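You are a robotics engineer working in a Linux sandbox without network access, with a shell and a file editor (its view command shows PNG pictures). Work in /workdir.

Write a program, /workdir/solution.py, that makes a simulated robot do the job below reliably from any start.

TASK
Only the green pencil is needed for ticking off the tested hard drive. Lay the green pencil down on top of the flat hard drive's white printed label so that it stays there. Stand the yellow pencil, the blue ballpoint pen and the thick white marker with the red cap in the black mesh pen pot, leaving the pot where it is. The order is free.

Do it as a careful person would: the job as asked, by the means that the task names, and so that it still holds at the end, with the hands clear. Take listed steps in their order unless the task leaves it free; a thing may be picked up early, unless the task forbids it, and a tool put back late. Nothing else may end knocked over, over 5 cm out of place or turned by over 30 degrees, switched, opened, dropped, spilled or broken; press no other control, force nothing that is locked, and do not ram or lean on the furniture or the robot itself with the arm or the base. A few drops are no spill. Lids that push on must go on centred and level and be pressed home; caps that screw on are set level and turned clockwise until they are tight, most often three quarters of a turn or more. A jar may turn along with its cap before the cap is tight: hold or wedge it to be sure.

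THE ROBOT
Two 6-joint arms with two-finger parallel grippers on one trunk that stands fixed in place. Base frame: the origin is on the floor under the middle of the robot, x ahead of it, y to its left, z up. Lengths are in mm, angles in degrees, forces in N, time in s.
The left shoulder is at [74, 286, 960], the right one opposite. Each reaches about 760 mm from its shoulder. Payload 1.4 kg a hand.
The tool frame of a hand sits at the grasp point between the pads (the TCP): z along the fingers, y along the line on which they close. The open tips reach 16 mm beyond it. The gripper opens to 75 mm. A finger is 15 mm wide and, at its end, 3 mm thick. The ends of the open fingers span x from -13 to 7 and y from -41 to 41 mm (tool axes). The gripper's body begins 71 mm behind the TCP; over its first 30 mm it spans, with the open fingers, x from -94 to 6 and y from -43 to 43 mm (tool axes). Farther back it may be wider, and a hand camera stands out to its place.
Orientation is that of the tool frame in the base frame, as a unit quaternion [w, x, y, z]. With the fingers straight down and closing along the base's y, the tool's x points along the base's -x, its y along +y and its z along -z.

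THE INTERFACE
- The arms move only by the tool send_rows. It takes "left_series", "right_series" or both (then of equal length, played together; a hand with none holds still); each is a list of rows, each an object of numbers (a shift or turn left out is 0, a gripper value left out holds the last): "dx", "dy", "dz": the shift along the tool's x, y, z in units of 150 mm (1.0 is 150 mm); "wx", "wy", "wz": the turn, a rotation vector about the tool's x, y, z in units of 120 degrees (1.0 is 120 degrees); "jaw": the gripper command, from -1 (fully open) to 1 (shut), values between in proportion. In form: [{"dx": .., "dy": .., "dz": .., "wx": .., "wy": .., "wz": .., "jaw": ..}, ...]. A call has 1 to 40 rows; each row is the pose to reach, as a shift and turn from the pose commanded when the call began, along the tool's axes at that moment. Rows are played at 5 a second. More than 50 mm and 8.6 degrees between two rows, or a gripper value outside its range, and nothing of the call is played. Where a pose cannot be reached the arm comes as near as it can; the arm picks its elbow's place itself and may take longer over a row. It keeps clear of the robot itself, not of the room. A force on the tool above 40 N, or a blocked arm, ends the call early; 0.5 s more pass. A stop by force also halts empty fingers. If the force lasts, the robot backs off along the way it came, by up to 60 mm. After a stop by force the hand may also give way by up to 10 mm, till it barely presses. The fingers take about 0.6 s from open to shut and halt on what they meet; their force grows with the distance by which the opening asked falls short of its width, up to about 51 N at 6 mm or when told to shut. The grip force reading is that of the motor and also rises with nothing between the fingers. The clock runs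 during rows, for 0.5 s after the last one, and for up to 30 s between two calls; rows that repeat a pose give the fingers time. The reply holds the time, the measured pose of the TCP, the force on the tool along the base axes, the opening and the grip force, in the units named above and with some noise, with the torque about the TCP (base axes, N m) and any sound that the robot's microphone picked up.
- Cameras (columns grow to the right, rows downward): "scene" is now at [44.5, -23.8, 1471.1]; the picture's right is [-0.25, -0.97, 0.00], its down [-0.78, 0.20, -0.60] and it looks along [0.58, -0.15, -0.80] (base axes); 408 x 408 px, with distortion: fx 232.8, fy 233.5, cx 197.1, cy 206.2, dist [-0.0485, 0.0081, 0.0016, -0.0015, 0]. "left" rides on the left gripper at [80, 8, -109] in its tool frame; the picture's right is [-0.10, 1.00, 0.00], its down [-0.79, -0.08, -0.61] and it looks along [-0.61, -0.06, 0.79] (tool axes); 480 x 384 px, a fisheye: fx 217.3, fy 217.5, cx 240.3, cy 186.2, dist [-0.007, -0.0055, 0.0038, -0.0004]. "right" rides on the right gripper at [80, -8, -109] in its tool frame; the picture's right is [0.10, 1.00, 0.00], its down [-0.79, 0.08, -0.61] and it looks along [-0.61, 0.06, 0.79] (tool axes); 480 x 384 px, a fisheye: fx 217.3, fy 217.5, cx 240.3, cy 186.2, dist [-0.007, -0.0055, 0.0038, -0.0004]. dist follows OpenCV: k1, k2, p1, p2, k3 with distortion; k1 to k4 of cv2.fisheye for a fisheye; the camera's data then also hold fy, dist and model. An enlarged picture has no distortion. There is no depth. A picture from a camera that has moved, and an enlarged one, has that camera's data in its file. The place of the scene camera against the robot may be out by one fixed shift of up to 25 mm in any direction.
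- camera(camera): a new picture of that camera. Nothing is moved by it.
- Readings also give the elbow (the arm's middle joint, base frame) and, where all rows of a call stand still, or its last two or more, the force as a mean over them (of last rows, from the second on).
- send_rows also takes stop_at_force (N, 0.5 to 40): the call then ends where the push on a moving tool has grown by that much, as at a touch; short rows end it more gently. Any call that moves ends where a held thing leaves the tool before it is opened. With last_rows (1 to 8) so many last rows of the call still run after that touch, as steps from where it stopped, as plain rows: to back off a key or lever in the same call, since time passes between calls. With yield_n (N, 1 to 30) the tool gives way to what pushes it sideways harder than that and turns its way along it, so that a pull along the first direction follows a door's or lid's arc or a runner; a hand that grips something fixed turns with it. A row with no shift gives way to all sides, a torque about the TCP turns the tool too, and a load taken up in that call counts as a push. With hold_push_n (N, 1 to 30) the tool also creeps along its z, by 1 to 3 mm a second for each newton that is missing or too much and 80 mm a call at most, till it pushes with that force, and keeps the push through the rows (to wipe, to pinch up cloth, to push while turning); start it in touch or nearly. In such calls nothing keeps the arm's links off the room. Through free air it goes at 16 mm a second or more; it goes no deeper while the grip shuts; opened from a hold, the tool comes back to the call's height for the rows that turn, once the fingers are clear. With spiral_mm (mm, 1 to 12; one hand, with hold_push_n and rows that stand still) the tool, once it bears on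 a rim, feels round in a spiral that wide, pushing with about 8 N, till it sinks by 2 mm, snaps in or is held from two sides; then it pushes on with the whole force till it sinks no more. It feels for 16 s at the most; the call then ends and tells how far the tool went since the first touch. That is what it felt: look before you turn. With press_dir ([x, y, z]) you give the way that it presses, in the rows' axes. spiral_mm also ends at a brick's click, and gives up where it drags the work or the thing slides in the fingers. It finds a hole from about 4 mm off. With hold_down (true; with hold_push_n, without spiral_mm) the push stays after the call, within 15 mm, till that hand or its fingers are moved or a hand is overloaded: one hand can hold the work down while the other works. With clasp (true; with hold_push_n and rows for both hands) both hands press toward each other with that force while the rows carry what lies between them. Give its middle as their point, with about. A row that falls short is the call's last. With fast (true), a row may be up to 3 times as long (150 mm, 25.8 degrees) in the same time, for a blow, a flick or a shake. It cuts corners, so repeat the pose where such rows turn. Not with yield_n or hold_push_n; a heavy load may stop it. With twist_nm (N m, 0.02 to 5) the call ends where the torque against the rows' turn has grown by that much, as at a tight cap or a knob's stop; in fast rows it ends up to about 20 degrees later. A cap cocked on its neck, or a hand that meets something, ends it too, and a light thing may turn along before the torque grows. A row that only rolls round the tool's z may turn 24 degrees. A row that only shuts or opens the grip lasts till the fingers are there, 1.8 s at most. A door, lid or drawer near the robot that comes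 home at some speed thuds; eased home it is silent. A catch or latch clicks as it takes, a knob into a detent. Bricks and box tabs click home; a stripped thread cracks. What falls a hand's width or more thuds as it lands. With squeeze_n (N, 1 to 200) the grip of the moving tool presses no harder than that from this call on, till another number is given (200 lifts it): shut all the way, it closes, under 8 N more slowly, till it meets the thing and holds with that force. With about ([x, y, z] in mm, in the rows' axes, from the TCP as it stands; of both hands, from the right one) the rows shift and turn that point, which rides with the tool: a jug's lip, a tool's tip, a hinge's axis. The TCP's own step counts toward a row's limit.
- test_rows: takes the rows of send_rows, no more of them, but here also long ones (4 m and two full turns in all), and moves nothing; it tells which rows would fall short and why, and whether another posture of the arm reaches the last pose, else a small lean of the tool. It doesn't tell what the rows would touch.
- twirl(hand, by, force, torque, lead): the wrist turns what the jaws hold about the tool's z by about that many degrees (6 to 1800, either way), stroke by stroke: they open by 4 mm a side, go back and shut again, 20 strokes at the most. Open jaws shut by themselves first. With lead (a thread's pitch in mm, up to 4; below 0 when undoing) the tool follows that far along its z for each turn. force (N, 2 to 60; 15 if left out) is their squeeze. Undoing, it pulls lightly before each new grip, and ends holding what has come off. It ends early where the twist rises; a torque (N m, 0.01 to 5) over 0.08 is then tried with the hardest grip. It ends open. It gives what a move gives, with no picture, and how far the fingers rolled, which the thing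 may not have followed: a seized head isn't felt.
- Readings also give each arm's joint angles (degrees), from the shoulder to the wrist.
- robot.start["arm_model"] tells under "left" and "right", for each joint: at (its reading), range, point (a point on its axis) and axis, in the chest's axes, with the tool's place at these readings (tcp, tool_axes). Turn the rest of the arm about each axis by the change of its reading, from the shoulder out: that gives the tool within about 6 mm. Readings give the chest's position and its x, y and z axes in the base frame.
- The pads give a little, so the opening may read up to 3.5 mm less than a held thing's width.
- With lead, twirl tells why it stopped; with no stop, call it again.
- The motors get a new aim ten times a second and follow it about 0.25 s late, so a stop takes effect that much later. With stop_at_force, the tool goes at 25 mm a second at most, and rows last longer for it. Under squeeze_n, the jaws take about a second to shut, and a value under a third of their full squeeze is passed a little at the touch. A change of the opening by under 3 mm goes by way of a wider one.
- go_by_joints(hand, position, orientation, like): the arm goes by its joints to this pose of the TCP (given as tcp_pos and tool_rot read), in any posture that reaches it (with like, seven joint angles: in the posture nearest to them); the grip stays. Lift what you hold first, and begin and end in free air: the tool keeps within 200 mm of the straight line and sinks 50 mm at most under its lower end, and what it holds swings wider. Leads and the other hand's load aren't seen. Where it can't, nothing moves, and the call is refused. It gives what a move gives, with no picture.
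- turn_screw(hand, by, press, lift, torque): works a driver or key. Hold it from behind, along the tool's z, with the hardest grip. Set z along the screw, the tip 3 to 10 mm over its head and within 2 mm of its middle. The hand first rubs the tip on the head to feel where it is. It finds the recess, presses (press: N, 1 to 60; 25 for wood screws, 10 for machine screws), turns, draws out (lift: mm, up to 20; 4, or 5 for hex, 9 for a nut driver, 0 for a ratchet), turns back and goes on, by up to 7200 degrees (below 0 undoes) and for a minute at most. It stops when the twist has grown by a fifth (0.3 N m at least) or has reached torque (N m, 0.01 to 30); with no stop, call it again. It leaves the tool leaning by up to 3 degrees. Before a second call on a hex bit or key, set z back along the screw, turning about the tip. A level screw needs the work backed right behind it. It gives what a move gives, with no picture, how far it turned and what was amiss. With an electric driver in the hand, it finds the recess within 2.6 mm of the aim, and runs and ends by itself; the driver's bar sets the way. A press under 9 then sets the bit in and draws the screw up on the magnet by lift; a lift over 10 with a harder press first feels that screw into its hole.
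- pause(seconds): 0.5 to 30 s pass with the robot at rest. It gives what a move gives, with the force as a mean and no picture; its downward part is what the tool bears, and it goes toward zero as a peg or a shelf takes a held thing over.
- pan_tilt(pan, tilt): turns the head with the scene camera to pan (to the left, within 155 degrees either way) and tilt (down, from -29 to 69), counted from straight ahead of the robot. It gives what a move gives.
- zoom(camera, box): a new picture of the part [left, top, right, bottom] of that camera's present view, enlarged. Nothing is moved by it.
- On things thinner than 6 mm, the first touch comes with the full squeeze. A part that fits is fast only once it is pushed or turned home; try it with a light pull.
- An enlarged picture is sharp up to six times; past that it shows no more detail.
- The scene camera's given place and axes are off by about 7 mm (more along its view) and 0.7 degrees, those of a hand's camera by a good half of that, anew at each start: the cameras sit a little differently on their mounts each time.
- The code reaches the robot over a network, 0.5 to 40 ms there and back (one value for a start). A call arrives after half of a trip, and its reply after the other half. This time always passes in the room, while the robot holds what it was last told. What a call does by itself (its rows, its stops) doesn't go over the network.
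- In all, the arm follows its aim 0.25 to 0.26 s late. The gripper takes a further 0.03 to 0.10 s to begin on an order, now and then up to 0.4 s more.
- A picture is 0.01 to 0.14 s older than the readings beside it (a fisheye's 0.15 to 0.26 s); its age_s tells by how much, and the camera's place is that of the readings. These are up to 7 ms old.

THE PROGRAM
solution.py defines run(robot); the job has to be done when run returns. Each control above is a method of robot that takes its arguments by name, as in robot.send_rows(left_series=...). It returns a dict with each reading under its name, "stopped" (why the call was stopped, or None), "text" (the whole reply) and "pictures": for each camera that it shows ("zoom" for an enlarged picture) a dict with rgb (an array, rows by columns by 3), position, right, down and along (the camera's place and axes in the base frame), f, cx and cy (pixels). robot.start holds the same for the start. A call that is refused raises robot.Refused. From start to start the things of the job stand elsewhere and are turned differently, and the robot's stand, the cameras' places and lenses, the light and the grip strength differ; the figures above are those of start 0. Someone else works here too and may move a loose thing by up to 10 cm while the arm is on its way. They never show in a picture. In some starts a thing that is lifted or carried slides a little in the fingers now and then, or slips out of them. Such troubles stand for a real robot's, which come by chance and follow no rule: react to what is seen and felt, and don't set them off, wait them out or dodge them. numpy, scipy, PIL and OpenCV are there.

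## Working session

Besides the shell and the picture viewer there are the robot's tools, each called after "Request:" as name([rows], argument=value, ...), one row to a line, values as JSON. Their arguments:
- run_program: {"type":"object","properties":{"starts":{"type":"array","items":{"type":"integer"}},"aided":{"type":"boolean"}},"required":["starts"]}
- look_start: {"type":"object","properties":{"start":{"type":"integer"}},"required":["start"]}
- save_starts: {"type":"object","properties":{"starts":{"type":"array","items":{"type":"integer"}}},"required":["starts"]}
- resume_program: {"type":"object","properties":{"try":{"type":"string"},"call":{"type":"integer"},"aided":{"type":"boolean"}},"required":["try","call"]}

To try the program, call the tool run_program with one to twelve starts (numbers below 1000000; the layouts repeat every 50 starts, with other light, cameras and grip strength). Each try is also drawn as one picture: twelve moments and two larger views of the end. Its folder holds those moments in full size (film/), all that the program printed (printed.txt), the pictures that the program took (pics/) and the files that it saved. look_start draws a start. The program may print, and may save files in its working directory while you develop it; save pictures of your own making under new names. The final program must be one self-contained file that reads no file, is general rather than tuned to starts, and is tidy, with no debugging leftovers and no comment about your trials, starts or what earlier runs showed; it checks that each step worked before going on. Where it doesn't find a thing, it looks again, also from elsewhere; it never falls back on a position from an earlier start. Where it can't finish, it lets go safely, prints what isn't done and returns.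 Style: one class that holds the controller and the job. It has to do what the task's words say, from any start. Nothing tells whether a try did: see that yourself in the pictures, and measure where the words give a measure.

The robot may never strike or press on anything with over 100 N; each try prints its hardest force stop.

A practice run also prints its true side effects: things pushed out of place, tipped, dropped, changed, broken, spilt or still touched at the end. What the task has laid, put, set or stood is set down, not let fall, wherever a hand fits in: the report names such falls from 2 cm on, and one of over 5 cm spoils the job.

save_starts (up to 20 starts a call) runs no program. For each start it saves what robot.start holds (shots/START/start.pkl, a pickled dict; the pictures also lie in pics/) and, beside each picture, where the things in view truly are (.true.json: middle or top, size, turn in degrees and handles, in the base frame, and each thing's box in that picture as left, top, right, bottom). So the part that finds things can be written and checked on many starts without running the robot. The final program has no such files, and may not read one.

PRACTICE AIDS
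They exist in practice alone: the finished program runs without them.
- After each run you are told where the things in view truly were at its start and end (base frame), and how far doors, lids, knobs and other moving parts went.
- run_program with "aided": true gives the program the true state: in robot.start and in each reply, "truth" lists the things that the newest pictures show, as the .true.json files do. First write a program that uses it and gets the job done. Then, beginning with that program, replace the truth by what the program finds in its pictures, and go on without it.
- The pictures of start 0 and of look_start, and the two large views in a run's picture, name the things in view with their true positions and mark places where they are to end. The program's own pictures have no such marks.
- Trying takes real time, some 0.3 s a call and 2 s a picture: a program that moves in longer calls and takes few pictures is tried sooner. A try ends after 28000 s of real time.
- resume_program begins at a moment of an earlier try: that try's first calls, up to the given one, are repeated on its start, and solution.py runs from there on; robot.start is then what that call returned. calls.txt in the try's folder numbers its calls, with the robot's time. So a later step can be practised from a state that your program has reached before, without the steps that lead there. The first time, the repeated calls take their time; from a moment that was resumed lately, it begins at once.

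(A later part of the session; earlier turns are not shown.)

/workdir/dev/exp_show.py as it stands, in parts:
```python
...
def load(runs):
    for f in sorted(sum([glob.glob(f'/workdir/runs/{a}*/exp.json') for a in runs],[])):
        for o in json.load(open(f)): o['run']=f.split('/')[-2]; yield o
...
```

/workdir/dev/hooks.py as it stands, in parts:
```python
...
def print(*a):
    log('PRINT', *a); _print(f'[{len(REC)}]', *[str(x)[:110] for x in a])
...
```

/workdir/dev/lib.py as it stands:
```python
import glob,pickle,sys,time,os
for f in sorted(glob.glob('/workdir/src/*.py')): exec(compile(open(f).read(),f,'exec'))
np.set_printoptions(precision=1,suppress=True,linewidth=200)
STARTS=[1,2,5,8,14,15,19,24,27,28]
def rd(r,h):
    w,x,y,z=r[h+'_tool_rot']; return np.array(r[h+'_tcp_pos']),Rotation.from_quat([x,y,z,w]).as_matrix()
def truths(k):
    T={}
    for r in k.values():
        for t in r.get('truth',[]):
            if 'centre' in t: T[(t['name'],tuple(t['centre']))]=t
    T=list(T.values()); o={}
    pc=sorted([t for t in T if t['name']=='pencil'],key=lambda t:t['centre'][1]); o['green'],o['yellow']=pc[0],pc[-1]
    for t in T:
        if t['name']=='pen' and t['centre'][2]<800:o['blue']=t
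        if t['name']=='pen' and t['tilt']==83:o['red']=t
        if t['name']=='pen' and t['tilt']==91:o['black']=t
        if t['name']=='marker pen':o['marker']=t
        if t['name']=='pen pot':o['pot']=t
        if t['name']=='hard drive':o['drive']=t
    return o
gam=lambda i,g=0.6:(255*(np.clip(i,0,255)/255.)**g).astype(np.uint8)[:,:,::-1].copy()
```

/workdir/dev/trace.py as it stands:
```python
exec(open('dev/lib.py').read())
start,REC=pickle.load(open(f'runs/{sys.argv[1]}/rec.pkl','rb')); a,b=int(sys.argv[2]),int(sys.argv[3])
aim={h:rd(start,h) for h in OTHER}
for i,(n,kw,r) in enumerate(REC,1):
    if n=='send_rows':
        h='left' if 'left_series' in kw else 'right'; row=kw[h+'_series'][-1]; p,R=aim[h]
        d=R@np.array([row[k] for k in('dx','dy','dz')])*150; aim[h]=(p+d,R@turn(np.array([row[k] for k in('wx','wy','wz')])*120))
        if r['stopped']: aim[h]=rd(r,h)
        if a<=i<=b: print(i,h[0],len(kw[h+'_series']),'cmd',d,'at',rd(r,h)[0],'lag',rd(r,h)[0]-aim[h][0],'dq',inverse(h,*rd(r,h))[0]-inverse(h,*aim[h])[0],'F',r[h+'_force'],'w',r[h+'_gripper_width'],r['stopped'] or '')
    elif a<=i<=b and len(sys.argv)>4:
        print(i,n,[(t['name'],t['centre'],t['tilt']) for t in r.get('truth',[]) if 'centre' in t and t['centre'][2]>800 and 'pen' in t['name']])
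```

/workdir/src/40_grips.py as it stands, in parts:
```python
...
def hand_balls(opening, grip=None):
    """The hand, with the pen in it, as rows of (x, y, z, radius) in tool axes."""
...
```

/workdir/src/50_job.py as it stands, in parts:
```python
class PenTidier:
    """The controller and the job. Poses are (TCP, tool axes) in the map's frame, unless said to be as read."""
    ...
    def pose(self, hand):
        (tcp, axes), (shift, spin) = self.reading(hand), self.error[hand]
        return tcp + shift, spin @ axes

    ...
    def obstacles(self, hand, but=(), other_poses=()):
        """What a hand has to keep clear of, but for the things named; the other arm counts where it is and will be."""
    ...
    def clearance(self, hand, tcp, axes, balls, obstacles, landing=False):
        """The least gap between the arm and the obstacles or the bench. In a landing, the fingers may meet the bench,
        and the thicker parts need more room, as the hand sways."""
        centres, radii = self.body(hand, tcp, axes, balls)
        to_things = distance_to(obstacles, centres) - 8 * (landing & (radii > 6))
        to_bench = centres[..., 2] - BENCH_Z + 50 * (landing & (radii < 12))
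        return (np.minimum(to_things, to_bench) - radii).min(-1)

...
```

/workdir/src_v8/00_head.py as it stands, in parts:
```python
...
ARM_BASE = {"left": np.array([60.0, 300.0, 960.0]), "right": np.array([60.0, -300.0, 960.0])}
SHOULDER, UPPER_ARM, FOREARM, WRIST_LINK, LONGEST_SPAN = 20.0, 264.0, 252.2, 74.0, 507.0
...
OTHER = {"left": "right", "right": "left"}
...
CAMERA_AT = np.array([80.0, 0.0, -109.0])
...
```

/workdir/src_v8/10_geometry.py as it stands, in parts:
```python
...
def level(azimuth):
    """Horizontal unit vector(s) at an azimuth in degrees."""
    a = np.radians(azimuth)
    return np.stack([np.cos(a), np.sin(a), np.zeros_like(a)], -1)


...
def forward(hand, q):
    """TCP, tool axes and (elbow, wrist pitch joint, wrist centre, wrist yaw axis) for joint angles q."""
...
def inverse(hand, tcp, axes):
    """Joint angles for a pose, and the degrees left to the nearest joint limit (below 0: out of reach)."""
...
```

```bash
cd /workdir; cat > dev/t_arms.py <<'E'
exec(open('dev/lib.py').read())
def skel(h,p,R):
    q=inverse(h,p,R)[0]; _,_,(el,kn,wr,ya)=forward(h,q)
    sh=ARM_BASE[h]+SHOULDER*level(q[0]); L=lambda a,b,n=8:np.linspace(a,b,n)
    return dict(upper=L(sh,el),fore=L(el,kn),link=L(kn,wr,4),hand=L(wr,p+R@[-44,0,-80],4),fing=L(p+R@[-44,0,-80],p,4),cam=(p+R@CAMERA_AT)[None])
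def closest(r):
    a,b=skel('left',*rd(r,'left')),skel('right',*rd(r,'right'))
    return sorted((np.linalg.norm(a[i][:,None]-b[j],axis=-1).min().round(),i,j) for i in a for j in b)
def mine(r):
    class R: start=r
    j=PenTidier(R()); return [j.clearance(h,*j.pose(h),hand_balls(75.),j.obstacles(h)).round() for h in OTHER]
ok=[]
for f in sorted(sum([glob.glob(f'runs/{a}*/rec.pkl') for a in sys.argv[1:]],[])):
    start,REC=pickle.load(open(f,'rb'))
    for i,(n,kw,r) in enumerate(REC,1):
        if n=='send_rows':
            if 'out of reach' in r['text']: print(f.split('/')[1],i,[l[:10]+l[60:] for l in r['text'].split('\n') if 'out of' in l],closest(r)[:3],mine(r))
            elif abs(r['left_tcp_pos'][1]-r['right_tcp_pos'][1])<420:
                c=closest(r); ok.append((c[0],f.split('/')[1],i,r))
ok.sort(key=lambda o:o[0][0]); seen=set()
for o in ok[:400]:
    if o[1] not in seen and len(seen)<25: seen.add(o[1]); print(o[:3],mine(o[3]))
E
python dev/t_arms.py 04 03 029 | sed 's/np.float64//g'
```

```text
042_start313 236 ['left hand w 10 (row 10: the arm would meet the other arm; short by 3.0 mm and 1.0 degrees)'] [((149.0), 'upper', 'cam'), ((149.0), 'upper', 'hand'), ((154.0), 'fore', 'hand')] [(15.0), (25.0)]
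042_start313 237 ['left hand w 1 (row 1: the arm would meet the other arm; short by 7.0 mm and 1.0 degrees)'] [((149.0), 'upper', 'cam'), ((149.0), 'upper', 'hand'), ((154.0), 'upper', 'fing')] [(15.0), (25.0)]
042_start313 239 ['right handow 1 (row 1: the arm would meet the other arm; short by 16.0 mm and 4.0 degrees)'] [((149.0), 'upper', 'cam'), ((149.0), 'upper', 'hand'), ((154.0), 'fore', 'hand')] [(14.0), (24.0)]
042_start313 260 ['right handow 1 (row 1: the arm would meet the other arm; short by 16.0 mm and 0.0 degrees)'] [((146.0), 'upper', 'cam'), ((149.0), 'upper', 'hand'), ((152.0), 'upper', 'fing')] [(16.0), (26.0)]
042_start313 273 ['left hand w 4 (row 4: the arm would meet the other arm; short by 6.0 mm and 0.0 degrees)'] [((143.0), 'upper', 'cam'), ((146.0), 'upper', 'hand'), ((150.0), 'upper', 'fing')] [(14.0), (24.0)]
042_start313 287 ['right handow 2 (row 2: the arm would meet the other arm; short by 17.0 mm and 0.0 degrees)'] [((143.0), 'upper', 'cam'), ((145.0), 'upper', 'hand'), ((149.0), 'upper', 'fing')] [(14.0), (24.0)]
042_start313 290 ["left hand w 3 (row 3: the arm can't take that pose from this posture; short by 4.0 mm and 0.0 degrees)"] [((144.0), 'upper', 'cam'), ((146.0), 'upper', 'fing'), ((146.0), 'upper', 'hand')] [(21.0), (29.0)]
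042_start313 291 ['left hand w 5 (row 5: the arm would meet the other arm; short by 6.0 mm and 0.0 degrees)'] [((143.0), 'upper', 'cam'), ((145.0), 'upper', 'hand'), ((149.0), 'upper', 'fing')] [(15.0), (25.0)]
043_start372 412 ['left hand w 8 (row 8: the arm would meet the other arm; short by 5.0 mm and 4.0 degrees)'] [((166.0), 'fore', 'hand'), ((168.0), 'fore', 'link'), ((168.0), 'upper', 'hand')] [(19.0), (29.0)]
043_start372 413 ['left hand w 1 (row 1: the arm would meet the other arm; short by 7.0 mm and 3.0 degrees)'] [((166.0), 'fore', 'hand'), ((168.0), 'fore', 'link'), ((168.0), 'upper', 'hand')] [(19.0), (29.0)]
(((101.0), 'fore', 'fing'), '040_start250', 261) [(5.0), (2.0)]
(((102.0), 'hand', 'fing'), '042_start300', 236) [(0.0), (19.0)]
(((110.0), 'link', 'fing'), '041_start250', 234) [(1.0), (12.0)]
(((113.0), 'link', 'fing'), '029_start200', 249) [(1.0), (14.0)]
(((116.0), 'hand', 'fing'), '043_start350', 232) [(1.0), (16.0)]
(((129.0), 'hand', 'fing'), '029_start214', 232) [(33.0), (48.0)]
(((129.0), 'fore', 'fing'), '029_start218', 220) [(30.0), (38.0)]
(((131.0), 'fing', 'cam'), '043_start376', 297) [(29.0), (25.0)]
(((140.0), 'fore', 'fing'), '043_start384', 98) [(44.0), (52.0)]
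(((141.0), 'upper', 'hand'), '042_start313', 278) [(14.0), (24.0)]
(((142.0), 'fore', 'fing'), '032_start38', 173) [(41.0), (52.0)]
(((144.0), 'fing', 'hand'), '040_start284', 370) [(55.0), (38.0)]
(((145.0), 'fing', 'hand'), '029_start229', 107) [(55.0), (43.0)]
(((148.0), 'fing', 'fing'), '029_start209', 128) [(49.0), (55.0)]
(((149.0), 'fore', 'fing'), '040_start268', 219) [(50.0), (55.0)]
(((149.0), 'fing', 'fing'), '043_start363', 163) [(55.0), (52.0)]
(((150.0), 'cam', 'fore'), '032_start39', 125) [(42.0), (44.0)]
(((153.0), 'fore', 'fing'), '040_start288', 128) [(34.0), (50.0)]
(((155.0), 'fing', 'fore'), '029_start203', 69) [(55.0), (44.0)]
(((157.0), 'cam', 'fing'), '029_start212', 172) [(55.0), (55.0)]
(((157.0), 'fing', 'fing'), '043_start372', 250) [(55.0), (49.0)]
(((157.0), 'fore', 'fing'), '043_start387', 252) [(46.0), (52.0)]
(((158.0), 'fore', 'fing'), '029_start223', 216) [(43.0), (55.0)]
(((158.0), 'fore', 'fing'), '040_start253', 238) [(47.0), (55.0)]
```

```bash
cd /workdir; for r in 043_start350:232 042_start300:236 029_start200:249 040_start250:261; do d=${r%:*}; n=${r#*:}; echo == $d; awk -v n=$n -F'[][]' '$2>=n-22 && $2<=n+6' runs/$d/log.txt | cut -c1-150; python dev/trace.py $d $((n-4)) $((n+2)) | cut -c1-100; done
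```

```text
== 043_start350
[213]   look right [-12.5  -4.8   5.3   2.5  -3.1   0.2] d [ 2.5 -2.7  3.4 -0.7 -1.1 -0.4]
[216]   look right [-15.2  -4.1   8.3   2.5  -3.1   1.4] d [-2.6  0.7  3.   0.   0.   1.2]
[219]   look right [-13.9  -2.3   4.7   2.6  -3.3   0.4] d [ 1.3  1.8 -3.6  0.1 -0.2 -1. ]
[222]   look right [-20.8   2.9  -1.    3.1  -0.1   1.4] d [-7.   5.2 -5.8  0.5  3.2  1. ]
[223] held marker 0.48 [0.38, 0.39, 0.39, 0.6] shift [ 19.9  10.1 -10.4] 4.8deg 
[223]   insertion cost 1.9 gap 12 az 32 tilt 78 way [-0. -0.  1.]
228 l 3 cmd [  1.6  -1.  -22.2] at [ 529.5   16.7 1012.8] lag [-0.6  0.8  4.7] dq [-0.  -0.5 -0.1  0
229 l 3 cmd [  0.3   0.7 -23.4] at [529.8  17.4 990.2] lag [-0.6  0.8  5.5] dq [ 0.  -0.7  0.2 -0.2 
230 l 3 cmd [  0.2   0.1 -17.7] at [530.5  17.  971.9] lag [-0.   0.3  4.9] dq [ 0.  -0.6  0.1 -0.3 
231 l 3 cmd [ -0.4   0.6 -16.3] at [529.6  16.4 956.9] lag [-0.6 -0.9  6.2] dq [-0.1 -0.6 -0.3  0.4 
232 l 3 cmd [  0.7   1.3 -18.1] at [530.1  17.  937.7] lag [-0.8 -1.6  5.1] dq [-0.2 -0.6  0.3 -0.9 
233 l 3 cmd [  0.4   0.8 -15.8] at [530.4  17.4 922.6] lag [-0.9 -2.   5.8] dq [-0.2 -0.7  0.3 -0.7 
234 l 3 cmd [  0.3   0.5 -17.6] at [531.9  17.9 905.4] lag [ 0.3 -2.   6.2] dq [-0.1 -0.6 -0.1 -0.4 
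== 042_start300
[214] grip 16.0 22.7
[215]   insertion cost 0.6 gap 12 az 32 tilt 81 way [-0. -0.  1.]
[219]   look right [ 6.5  6.8  5.8  2.  -3.5  0.1] d [ 1.7 -3.9  2.6 -0.5 -1.4 -0.5]
[222]   look right [ 3.3 10.2  9.5  1.7 -3.2  1.2] d [-3.2  3.4  3.7 -0.3  0.3  1.1]
[225]   look right [-0.1 11.8  8.9  2.  -2.2  1.7] d [-3.4  1.6 -0.7  0.3  1.   0.5]
[226] held marker 0.54 [0.37, 0.41, 0.64] shift [16.5  1.3 -4.7] 1.4deg 
[226]   insertion cost 1.4 gap 12 az 32 tilt 80 way [-0. -0.  1.]
232 l 3 cmd [  0.1   1.3 -20.9] at [528.8  13.6 983.5] lag [0.6 0.8 8.2] dq [ 0.1 -0.6 -0.7  0.8  0.
233 l 3 cmd [  0.6   0.4 -16.8] at [528.7  14.4 963.9] lag [-0.1  1.2  5.5] dq [ 0.  -0.5 -0.2  0.5 
234 l 3 cmd [  0.9  -0.3 -14.1] at [530.   12.5 953.8] lag [ 0.3 -0.4  9.5] dq [-0.  -0.7 -1.   1.7 
235 l 3 cmd [ -0.2   1.7 -20.9] at [530.2  12.9 931.7] lag [ 0.7 -1.7  8.3] dq [-0.  -0.7 -0.8  1.4 
236 l 3 cmd [ -0.2   1.4 -15.7] at [530.2  13.6 915.8] lag [ 1.  -2.4  8. ] dq [-0.1 -0.7 -0.5  0.2 
237 l 3 cmd [ -0.1   0.8 -16.6] at [528.5  15.3 896.1] lag [-0.7 -1.5  5. ] dq [-0.1 -0.7  0.   0.4 
238 l 2 cmd [ 0.   0.  -2.5] at [528.2  15.7 891.9] lag [-1.  -1.1  3.3] dq [-0.2 -0.4 -0.2  1.1 -0.
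== 029_start200
[228]   look right [-18.3  -6.6   8.3   2.1  -2.3   2. ] d [-8.   2.5  4.1 -0.1  0.9  1.1]
[229] held marker 0.50 [0.38, 0.44, 0.39, 0.65] shift [22.5 13.2 -4.6] 3.5deg 
[229]   insertion cost 2.2 gap 14 az 32 tilt 79 way [-0. -0.  1.]
[233]   look right [-16.   -7.    9.2   1.7  -3.    2. ] d [ 2.3 -0.4  0.9 -0.5 -0.7 -0. ]
[236]   look right [-14.9  -7.1   4.3   2.3  -2.9   1. ] d [ 1.1 -0.1 -4.9  0.6  0.  -1. ]
[239]   look right [-20.4  -1.2  -1.3   2.4   0.4   1.6] d [-5.5  5.8 -5.6  0.1  3.4  0.6]
[240] held marker 0.53 [0.45, 0.4, 0.57] shift [-0.4  1.5  0.7] 1.0deg 
[240]   insertion cost 0.4 gap 13 az 32 tilt 78 way [-0. -0.  1.]
245 l 3 cmd [ -0.    0.1 -19.3] at [ 527.6   14.9 1002.4] lag [ 0.9 -0.5  6.5] dq [-0.  -0.1 -1.1  0
246 l 3 cmd [  0.2   1.2 -17.7] at [527.2  15.6 984. ] lag [ 0.3 -1.   5.8] dq [-0.1 -0.3 -0.7  0.6 
247 l 3 cmd [  0.8   0.6 -16.1] at [527.9  15.1 967.8] lag [ 0.2 -2.1  5.7] dq [-0.1 -0.3 -0.9  1.  
248 l 3 cmd [  0.3   1.2 -16.8] at [528.7  14.7 950.8] lag [ 0.6 -3.7  5.5] dq [-0.2 -0.2 -0.8  0.3 
249 l 3 cmd [ -0.3   1.7 -16.7] at [528.4  17.5 933.8] lag [ 0.6 -2.6  5.2] dq [-0.1 -0.3 -0.4 -0.1 
250 l 3 cmd [  0.2  -1.1 -16.6] at [528.6  16.8 916. ] lag [ 0.6 -2.2  4. ] dq [-0.1 -0.2 -0.7  1.  
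251 l 3 cmd [  0.2  -0.3 -15.6] at [530.1  14.4 901.3] lag [ 1.9 -4.4  4.9] dq [-0.1  0.  -1.5  1.5 
== 040_start250
[240]   look right [ 0.5 -3.9 12.2  2.2 -3.7  0.1] d [-5.7  6.   2.9 -0.3  0.3  1.5]
[243]   look right [-6.6  6.7  7.6  2.6 -0.6  0.6] d [-7.  10.6 -4.5  0.4  3.1  0.5]
[244] held marker 0.57 [0.38, 0.47, 0.66] shift [12.7 -9.2 -3.8] 2.6deg 
[244]   insertion cost 1.7 gap 11 az 32 tilt 79 way [-0. -0.  1.]
[264] touch [ 2.8 -1.5  1.4] [-0.7 -1.2  0.1] F [-0.5, 0.1, 1.5] lag 9.1
[264]   release marker 17@-135>19@-143 2deg 
257 l 2 cmd [ 0.   0.  -2.5] at [533.9  18.8 892.3] lag [-1.3 -2.8  7.3] dq [-0.3 -0.9  0.3 -0.3  0.
258 l 2 cmd [ 0.   0.  -2.5] at [534.3  18.4 890.3] lag [-0.9 -3.2  7.8] dq [-0.3 -0.9 -0.1  0.5 -0.
259 l 2 cmd [ 0.   0.  -2.5] at [534.5  18.3 887.5] lag [-0.7 -3.3  7.5] dq [-0.3 -0.8 -0.3  0.7  0.
260 l 2 cmd [ 0.   0.  -2.5] at [534.6  18.6 885.7] lag [-0.6 -3.   8.2] dq [-0.3 -1.  -0.1  0.4 -0.
261 l 2 cmd [ 0.   0.  -2.5] at [535.1  18.2 884.8] lag [-0.1 -3.4  9.8] dq [-0.3 -1.1  0.  -0.2 -0.
262 l 2 cmd [ 0.   0.  -2.5] at [535.5  17.8 884.5] lag [ 0.3 -3.8 12. ] dq [-0.3 -1.3 -0.2  0.2  0.
263 l 2 cmd [ 0.   0.  -2.5] at [535.9  18.1 884. ] lag [ 0.7 -3.6 14. ] dq [-0.2 -1.5  0.2 -1.   0.
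```

```bash
cd /workdir; sed -n 326,333p runs/043_start372/calls.txt; grep -n "PLAN\|touch" runs/042_start313/log.txt | cut -c1-70; sed -n 194,200p runs/042_start313/calls.txt
```

```text
326 522.2 s send_rows
327 523.5 s send_rows
328 525.9 s send_rows
329 532.4 s send_rows
330 533.4 s pan_tilt
331 533.4 s camera
332 533.5 s zoom
333 533.5 s zoom
7:[25] PLAN blue left 1 pitch 20.0  skew 0 6s
12:[38] touch [-1.4 -0.1 -1.2] [ 0.1  0.5 -0.1] F [-0.2, 0.3, 2.8] lag
19:[67] touch [-0.2 -0.7  0.6] [-0.  -0.2  0.3] F [-0.6, 1.0, 1.1] lag
25:[92] PLAN marker left 1 pitch 0.0 restage skew 0 7s
29:[107] touch [ 1.8  1.5 -1. ] [ 0.3 -0.4  0. ] F [-2.1, -1.1, 3.0] l
32:[124] touch [-1.  -0.8 -1. ] [-0.1  0.1 -0.1] F [-0.8, 1.1, 2.9] la
34:[139] PLAN marker right 1 pitch 10.0  skew 0 3s
38:[154] touch [ 0.2  1.3 -1. ] [ 0.2 -0.1 -0.1] F [-1.8, -1.8, 3.4] l
45:[185] touch [ 0.6  0.8 -3. ] [ 0.3 -0.5  0.2] F [-1.3, -0.4, 1.9] l
51:[210] PLAN yellow left 1 pitch 0.0  skew 0 3s
56:[224] touch [-0.   1.  -1.7] [-0.   0.1 -0.1] F [0.1, 0.6, 3.4] lag
92:[337] touch [ 3.  -1.7 -0.5] [-0.3 -0.5 -0.3] F [-0.8, 0.7, 2.0] la
98:[362] PLAN green right 1 pitch -30.0  skew 0 0s
103:[375] touch [-1.2 -0.5  1.2] [-0.1  0.1 -0.1] F [-1.2, -0.5, 4.9] 
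107:[391] touch [ 2.6 -0.1  0.5] [ 0.1 -0.6  0. ] F [-2.1, 0.2, 2.6] l
194 306.8 s zoom
195 306.8 s zoom
196 306.8 s zoom
197 306.8 s zoom
198 306.9 s zoom
199 306.9 s zoom
200 306.9 s zoom
```

Request:
resume_program(try="043_start372", call=329, aided=false)

```text
start 372: the program ran to its end; ended at 753 s after 152 calls; force stops 0; side effects: none; picture: runs/046_start372/film.png
truly, at the start (base frame, mm): pencil middle [474.0, -198.0, 764.0], turned -102.0 degrees; hard drive middle [580.0, -204.0, 764.0], turned 69.0 degrees; pencil middle [520.0, 123.0, 764.0], turned -15.0 degrees; pot of pens top [611.0, -25.0, 764.0], turned 52.0 degrees; pen middle [593.0, 67.0, 765.0], turned -7.0 degrees; marker pen middle [465.0, 302.0, 769.0], turned 59.0 degrees; laptop fan wheel middle [499.0, -654.0, 785.0], turned to 0.0 degrees (shut 0.0, open 360.0); pen middle [583.0, -20.0, 835.0], turned -12.0 degrees; solder reel middle [638.0, -568.0, 793.0], turned -90.0 degrees; memory module middle [493.0, -790.0, 782.0], turned -96.0 degrees; memory module middle [503.0, -791.0, 786.0], turned -96.0 degrees; drive caddy middle [616.0, -694.0, 785.0], turned -96.0 degrees; pen pot middle [611.0, -25.0, 809.0], turned 52.0 degrees; pen middle [640.0, -28.0, 835.0], turned 172.0 degrees; laptop lid middle [534.0, -784.0, 764.0], turned to -0.0 degrees (shut 0.0, open 130.0); card reader middle [676.0, -590.0, 764.0], turned 77.0 degrees
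truly, at the end (base frame, mm): pencil middle [582.0, -199.0, 772.0], turned -105.0 degrees; hard drive middle [582.0, -204.0, 764.0], turned 68.0 degrees; pencil middle [601.0, 4.0, 849.0], turned 100.0 degrees; pot of pens top [611.0, -25.0, 764.0], turned 52.0 degrees; pen middle [627.0, -9.0, 832.0], turned -139.0 degrees; marker pen middle [618.0, -44.0, 831.0], turned 60.0 degrees; battery lock slider middle [459.0, -631.0, 791.0], slid to 0.0 (shut 0.0, open 3.0); solder reel middle [638.0, -568.0, 793.0], turned -90.0 degrees; caddy screw middle [592.0, -632.0, 790.0], turned to 0.0 degrees (shut 0.0, open 720.0); laptop fan wheel middle [499.0, -654.0, 785.0], turned to 0.0 degrees (shut 0.0, open 360.0); dust brush middle [674.0, -392.0, 765.0], turned 90.0 degrees
truly, parts that move: laptop fan wheel turns from 0 (shut) to 360 (open) degrees: 0 at the start, 0 to 0 on the way, 0 at the end; laptop lid turns from 0 (shut) to 130 (open) degrees: -0 at the start, -0 to -0 on the way, -0 at the end; space key slides from 0 (shut) to 3 (open) mm: -0 at the start, -0 to -0 on the way, -0 at the end; first control key slides from 0 (shut) to 3 (open) mm: -0 at the start, -0 to -0 on the way, -0 at the end; brass wool slides from 0 (shut) to 11 (open) mm: -0 at the start, -0 to -0 on the way, -0 at the end; first shift key slides from 0 (shut) to 3 (open) mm: -0 at the start, -0 to -0 on the way, -0 at the end; caddy screw turns from 0 (shut) to 720 (open) degrees: 0 at the start, 0 to 0 on the way, 0 at the end; caddy screw turns from 0 (shut) to 720 (open) degrees: 0 at the start, 0 to 0 on the way, 0 at the end
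[152] Done.
```

```bash
cd /workdir; cut -c1-160 runs/046_start372/log.txt; sed -n 185,190p runs/042_start313/calls.txt
```

```text
[13] mount left [ 3.   1.2 -0.3]
[14] mount right [-1.7 -0.9 -4.3]
[14] survey lift -15 pot [617.1 -22.2 760. ] label 0.94 {'yellow': 0.91, 'green': 0.83} 6s
[17]   look left [ 2.3  4.3 -2.1  0.8 -0.1  3.5] d [0. 0. 0. 0. 0. 0.]
[20]   look right [ 0.4 -4.5 -7.3  0.4  6.2 -3.9] d [0. 0. 0. 0. 0. 0.]
[21] standing red 0.57 21@-15>31@-9 6deg ; blue 0.61 6@90>27@48 14deg ; marker 0.53 19@-85>18@-79 2deg ; black 0.33 20@172>31@172 7deg 
[23] PLAN yellow left -1 pitch 0.0  skew 0 3s
[26]   look left [ 5.2  6.   0.1  1.  -0.9  2.9] d [ 2.9  1.7  2.2  0.2 -0.8 -0.6]
[26]   seen yellow 0.74 [ 0.8 -1.2  0. ] 0.0
[26]   seen yellow 0.74 [ 3.8 -0.3  0. ] 0.1
[26]   lying yellow [524.5 142.7 763.8]
[38] touch [ 1.3 -1.4 -0.8] [-0.3 -0.3  0.2] F [-1.5, 1.7, 2.5] lag 9.7
[39] grip 6.1 46.0
[40]   insertion cost 0.0 gap 14 az -70 tilt 96 way [-0.   0.1  1. ]
[45]   look right [ -1.4  25.2 -14.1  -0.5   5.7  -5.3] d [-1.8 29.7 -6.7 -0.9 -0.5 -1.4]
[48]   look right [  8.  -10.4 -15.9  -0.2   3.1  -2.2] d [  9.5 -35.5  -1.9   0.3  -2.6   3.1]
[49] held yellow 0.63 [0.47, 0.72, 0.74] shift [ -9.2 -26.3  -1.4] 16.7deg 
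[49]   insertion cost 2.7 gap 15 az -64 tilt 79 way [-0.   0.1  1. ]
[55]   look right [ 0.3 -1.3 -8.3  1.6  6.6 -3. ] d [-7.7  9.   7.6  1.8  3.5 -0.9]
[58]   look right [-1.4  1.5 -8.1  1.6  8.4 -2.6] d [-1.7  2.9  0.2 -0.   1.8  0.4]
[59] held yellow 0.59 [0.67, 0.74, 0.32] shift [11.   4.  -5.5] 1.6deg 
[59]   insertion cost 1.0 gap 16 az -64 tilt 81 way [-0.   0.1  1. ]
[81] touch [ 1.6 -0.4 -8.2] [-0.2 -0.5  0.1] F [-1.1, 1.6, 1.5] lag 11.2
[81]   release yellow 17@107>27@111 6deg 
[97] survey lift -15 pot [617.1 -22.2 760. ] label 0.94 {'green': 0.83} 3s
[100]   look left [ 2.   4.4 -2.7  0.9  0.8  3.2] d [-3.3 -1.6 -2.8 -0.1  1.7  0.3]
[103]   look right [  2.5  -5.4 -10.2   0.9   5.9  -3.3] d [ 3.9 -6.9 -2.  -0.7 -2.5 -0.6]
[104] standing black 0.33 20@172>31@172 7deg ; red 0.48 21@-15>31@-9 6deg ; blue 0.74 4@25>28@45 14deg ; marker 0.52 20@-88>22@-73 4deg ; yellow 0.61 17@115>32@
[106] PLAN green right -1 pitch 10.0  skew 0 1s
[109]   look right [11.4 -5.3 -3.4  1.3  4.8 -4.1] d [ 8.9  0.   6.8  0.4 -1.1 -0.9]
[109]   seen green 0.95 [ 0.9 -0.5  0. ] 0.2
[109]   seen green 0.94 [ 3.5 -1.2  0. ] 0.3
[109]   lying green [ 480.5 -194.3  763.8]
[120] touch [ 0.3  0.4 -1.4] [ 0.  -0.1  0.4] F [0.9, -0.8, 2.8] lag 10.2
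[121] grip 6.1 44.3
[125]   look right [ 8.6 -2.5 -4.   1.6  4.8 -3.9] d [-2.8  2.8 -0.6  0.3 -0.1  0.3]
[125]   seen label -0.25 [0.6 0.  0. ] 0.4
[137] touch [ 0.5 -0.6 -2.4] [-0.1 -0.2 -0.1] F [-1.8, 0.5, 2.4] lag 14.0
[152] survey lift -15 pot [617.1 -22.2 760. ] label 0.66 {'green': 0.88} 4s
[152] PRINT Done.
185 292.8 s send_rows
186 293.9 s send_rows
187 296.2 s send_rows
188 300.7 s send_rows
189 305.7 s send_rows
190 306.7 s pan_tilt
```

Request:
resume_program(try="042_start313", call=189, aided=false)

```text
start 313: the program ran to its end; ended at 575 s after 188 calls; force stops 0; side effects: none; picture: runs/047_start313/film.png
truly, at the start (base frame, mm): pencil middle [468.0, -203.0, 764.0], turned -144.0 degrees; hard drive middle [593.0, -46.0, 764.0], turned 113.0 degrees; pencil middle [451.0, 230.0, 764.0], turned -115.0 degrees; pot of pens top [611.0, 129.0, 764.0], turned 67.0 degrees; pen middle [505.0, 39.0, 765.0], turned -82.0 degrees; marker pen middle [495.0, 381.0, 769.0], turned -167.0 degrees; pen middle [583.0, 126.0, 835.0], turned 3.0 degrees; pen pot middle [611.0, 129.0, 809.0], turned 67.0 degrees; pen middle [639.0, 134.0, 835.0], turned -173.0 degrees; laptop fan wheel middle [499.0, -604.0, 785.0], turned to 0.0 degrees (shut 0.0, open 360.0); memory module middle [696.0, 262.0, 765.0], turned -90.0 degrees; solder reel middle [638.0, -518.0, 793.0], turned -90.0 degrees; memory module middle [493.0, -740.0, 782.0], turned -96.0 degrees; antistatic tray middle [715.0, 260.0, 767.0], turned -90.0 degrees; memory module middle [503.0, -741.0, 786.0], turned -96.0 degrees; drive caddy middle [616.0, -644.0, 785.0], turned -96.0 degrees
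truly, at the end (base frame, mm): pencil middle [595.0, -39.0, 772.0], turned -157.0 degrees; hard drive middle [593.0, -46.0, 764.0], turned 113.0 degrees; pencil middle [632.0, 153.0, 850.0], turned 64.0 degrees; pot of pens top [612.0, 129.0, 764.0], turned 67.0 degrees; pen middle [604.0, 151.0, 832.0], turned -59.0 degrees; marker pen middle [616.0, 110.0, 831.0], turned 76.0 degrees; battery lock slider middle [459.0, -581.0, 791.0], slid to 0.0 (shut 0.0, open 3.0); laptop fan wheel middle [499.0, -604.0, 785.0], turned to 0.0 degrees (shut 0.0, open 360.0); caddy screw middle [592.0, -582.0, 790.0], turned to 0.0 degrees (shut 0.0, open 720.0); solder reel middle [638.0, -518.0, 793.0], turned -90.0 degrees; cleaning swab middle [685.0, 512.0, 763.0], turned -87.0 degrees
truly, parts that move: laptop fan wheel turns from 0 (shut) to 360 (open) degrees: 0 at the start, 0 to 0 on the way, 0 at the end; brass wool slides from 0 (shut) to 11 (open) mm: -0 at the start, -0 to -0 on the way, -0 at the end; battery lock slider slides from 0 (shut) to 3 (open) mm: 0 at the start, 0 to 0 on the way, 0 at the end; caddy screw turns from 0 (shut) to 720 (open) degrees: 0 at the start, 0 to 0 on the way, 0 at the end; caddy screw turns from 0 (shut) to 720 (open) degrees: 0 at the start, 0 to 0 on the way, 0 at the end; caddy screw turns from 0 (shut) to 720 (open) degrees: 0 at the start, 0 to 0 on the way, 0 at the end; memory test key slides from 0 (shut) to 2 (open) mm: -0 at the start, -0 to -0 on the way, -0 at the end; clone key slides from 0 (shut) to 2 (open) mm: -0 at the start, -0 to -0 on the way, -0 at the end
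[41] Trying again: the left hand has lost the yellow pencil
[188] Done.
```

```bash
cd /workdir; cut -c1-160 runs/047_start313/log.txt
```

```text
[13] mount left [ 0.5  0.5 -1.8]
[14] mount right [-1.7  0.4 -8.8]
[14] survey lift -9 pot [630.  139.1 760. ] label 0.92 {'yellow': 0.85, 'green': 0.89} 8s
[17]   look left [14.7 11.5 -5.   1.2  2.6  1.8] d [0. 0. 0. 0. 0. 0.]
[20]   look right [16.5 10.   0.2 -0.7 -0.8 -1. ] d [0. 0. 0. 0. 0. 0.]
[21] standing red 0.82 18@1>32@6 9deg ; blue 0.66 8@73>30@116 15deg ; marker 0.70 19@-85>21@-80 2deg ; black 0.29 24@-178>31@-178 4deg 
[23] PLAN yellow left 1 pitch 10.0  skew 0 4s
[26]   look left [20.4  7.5 -2.9  1.7  2.6  1.2] d [ 5.7 -3.9  2.1  0.5  0.  -0.6]
[26]   seen yellow 0.87 [ 2.1 -0.8  0. ] 0.8
[26]   seen yellow 0.86 [ 3.6 -1.   0. ] 0.6
[26]   lying yellow [469.8 240.8 763.8]
[39] touch [ 2.4  1.3 -2. ] [ 0.1 -1.   0.1] F [1.7, 0.5, 3.0] lag 10.5
[40] grip 6.8 39.7
[41] STOP stopped in row 9 (left hand): the held thing left the tool; the commanded pose is now the measured one
[41] PRINT Trying again: the left hand has lost the yellow pencil
[58] survey lift -9 pot [630.  139.1 760. ] label 0.92 {'yellow': 0.9, 'green': 0.89} 4s
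[61]   look left [14.6 11.4 -4.1  1.   2.9  1.7] d [-5.8  3.9 -1.2 -0.7  0.3  0.4]
[64]   look right [16.4  9.9  0.6 -0.7 -0.8 -1.1] d [-0.  -0.1  0.4 -0.1  0.  -0.1]
[65] standing black 0.29 24@-178>31@-178 4deg ; red 0.79 18@1>32@6 9deg ; blue 0.65 8@73>30@116 15deg ; marker 0.60 19@-85>21@-80 2deg 
[67] PLAN yellow left -1 pitch 20.0  skew 0 3s
[70]   look left [21.4 16.1 -1.   1.7  0.5  1. ] d [ 6.8  4.7  3.   0.7 -2.4 -0.7]
[70]   seen yellow 0.86 [ 0.9 -0.   0. ] 0.2
[70]   seen yellow 0.86 [ 2.8 -0.2  0. ] 0.2
[70]   lying yellow [470.5 248.6 763.8]
[82] touch [-0.1 -1.3 -3.4] [0.  0.2 0. ] F [0.0, 0.6, 4.7] lag 6.9
[83] grip 6.2 39.4
[84]   insertion cost 1.1 gap 12 az 25 tilt 65 way [0. 0. 1.]
[88]   look right [15.8  9.5  0.5 -1.  -0.5 -1. ] d [-0.6 -0.4 -0.1 -0.2  0.2  0. ]
[91]   look right [15.8 11.2  0.6 -0.2 -0.9 -0.9] d [-0.   1.7  0.2  0.8 -0.4  0.1]
[94]   look right [17.5 13.4 -0.2  0.4 -1.4 -0.3] d [ 1.7  2.3 -0.8  0.5 -0.5  0.6]
[95] held yellow 0.69 [0.58, 0.73, 0.68] shift [-4.2 -8.1 -8.2] 1.9deg 
[95]   insertion cost 1.5 gap 12 az 25 tilt 67 way [0. 0. 1.]
[115] touch [ 1.6  0.6 -2. ] [-0.1 -0.6 -0.2] F [-1.5, 0.3, 2.0] lag 9.8
[115]   release yellow 20@47>29@51 5deg 
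[131] survey lift -9 pot [630.  139.1 760. ] label 0.92 {'green': 0.89} 5s
[134]   look left [14.5 11.5 -4.2  1.   2.6  1.8] d [-6.9 -4.6 -3.2 -0.7  2.1  0.8]
[137]   look right [17.  10.2  0.6 -0.7 -0.8 -1. ] d [-0.5 -3.2  0.8 -1.1  0.6 -0.7]
[138] standing black 0.29 24@-178>31@-178 4deg ; red 0.72 18@1>32@6 9deg ; blue 0.61 8@73>30@116 15deg ; marker 0.69 19@-85>21@-80 2deg ; yellow 0.65 23@47>31@5
[140] PLAN green right 1 pitch -30.0  skew 0 0s
[143]   look right [18.5 11.7  1.9 -0.6 -0.7 -0.9] d [1.5 1.5 1.3 0.2 0.1 0.2]
[143]   seen green 0.92 [2.7 1.8 0. ] 0.0
[143]   seen green 0.92 [ 1. -3.  0.] 0.3
[143]   lying green [ 485.7 -189.8  763.8]
[153] touch [0.5 0.3 0.6] [ 0.   0.2 -0.1] F [-0.6, 0.8, 4.5] lag 6.1
[154] grip 6.2 31.4
[158]   look right [17.9 10.7  0.7 -0.3 -0.9 -0.7] d [-0.6 -1.  -1.2  0.2 -0.2  0.1]
[158]   seen label 0.09 [ 0.8 -2.4  0. ] 0.52
[173] touch [5.4 1.7 0.7] [ 0.4 -1.  -0.2] F [-2.5, -0.8, 1.8] lag 8.8
[188] survey lift -9 pot [630.  139.1 760. ] label 0.75 {'green': 0.87} 4s
[188] PRINT Done.
```

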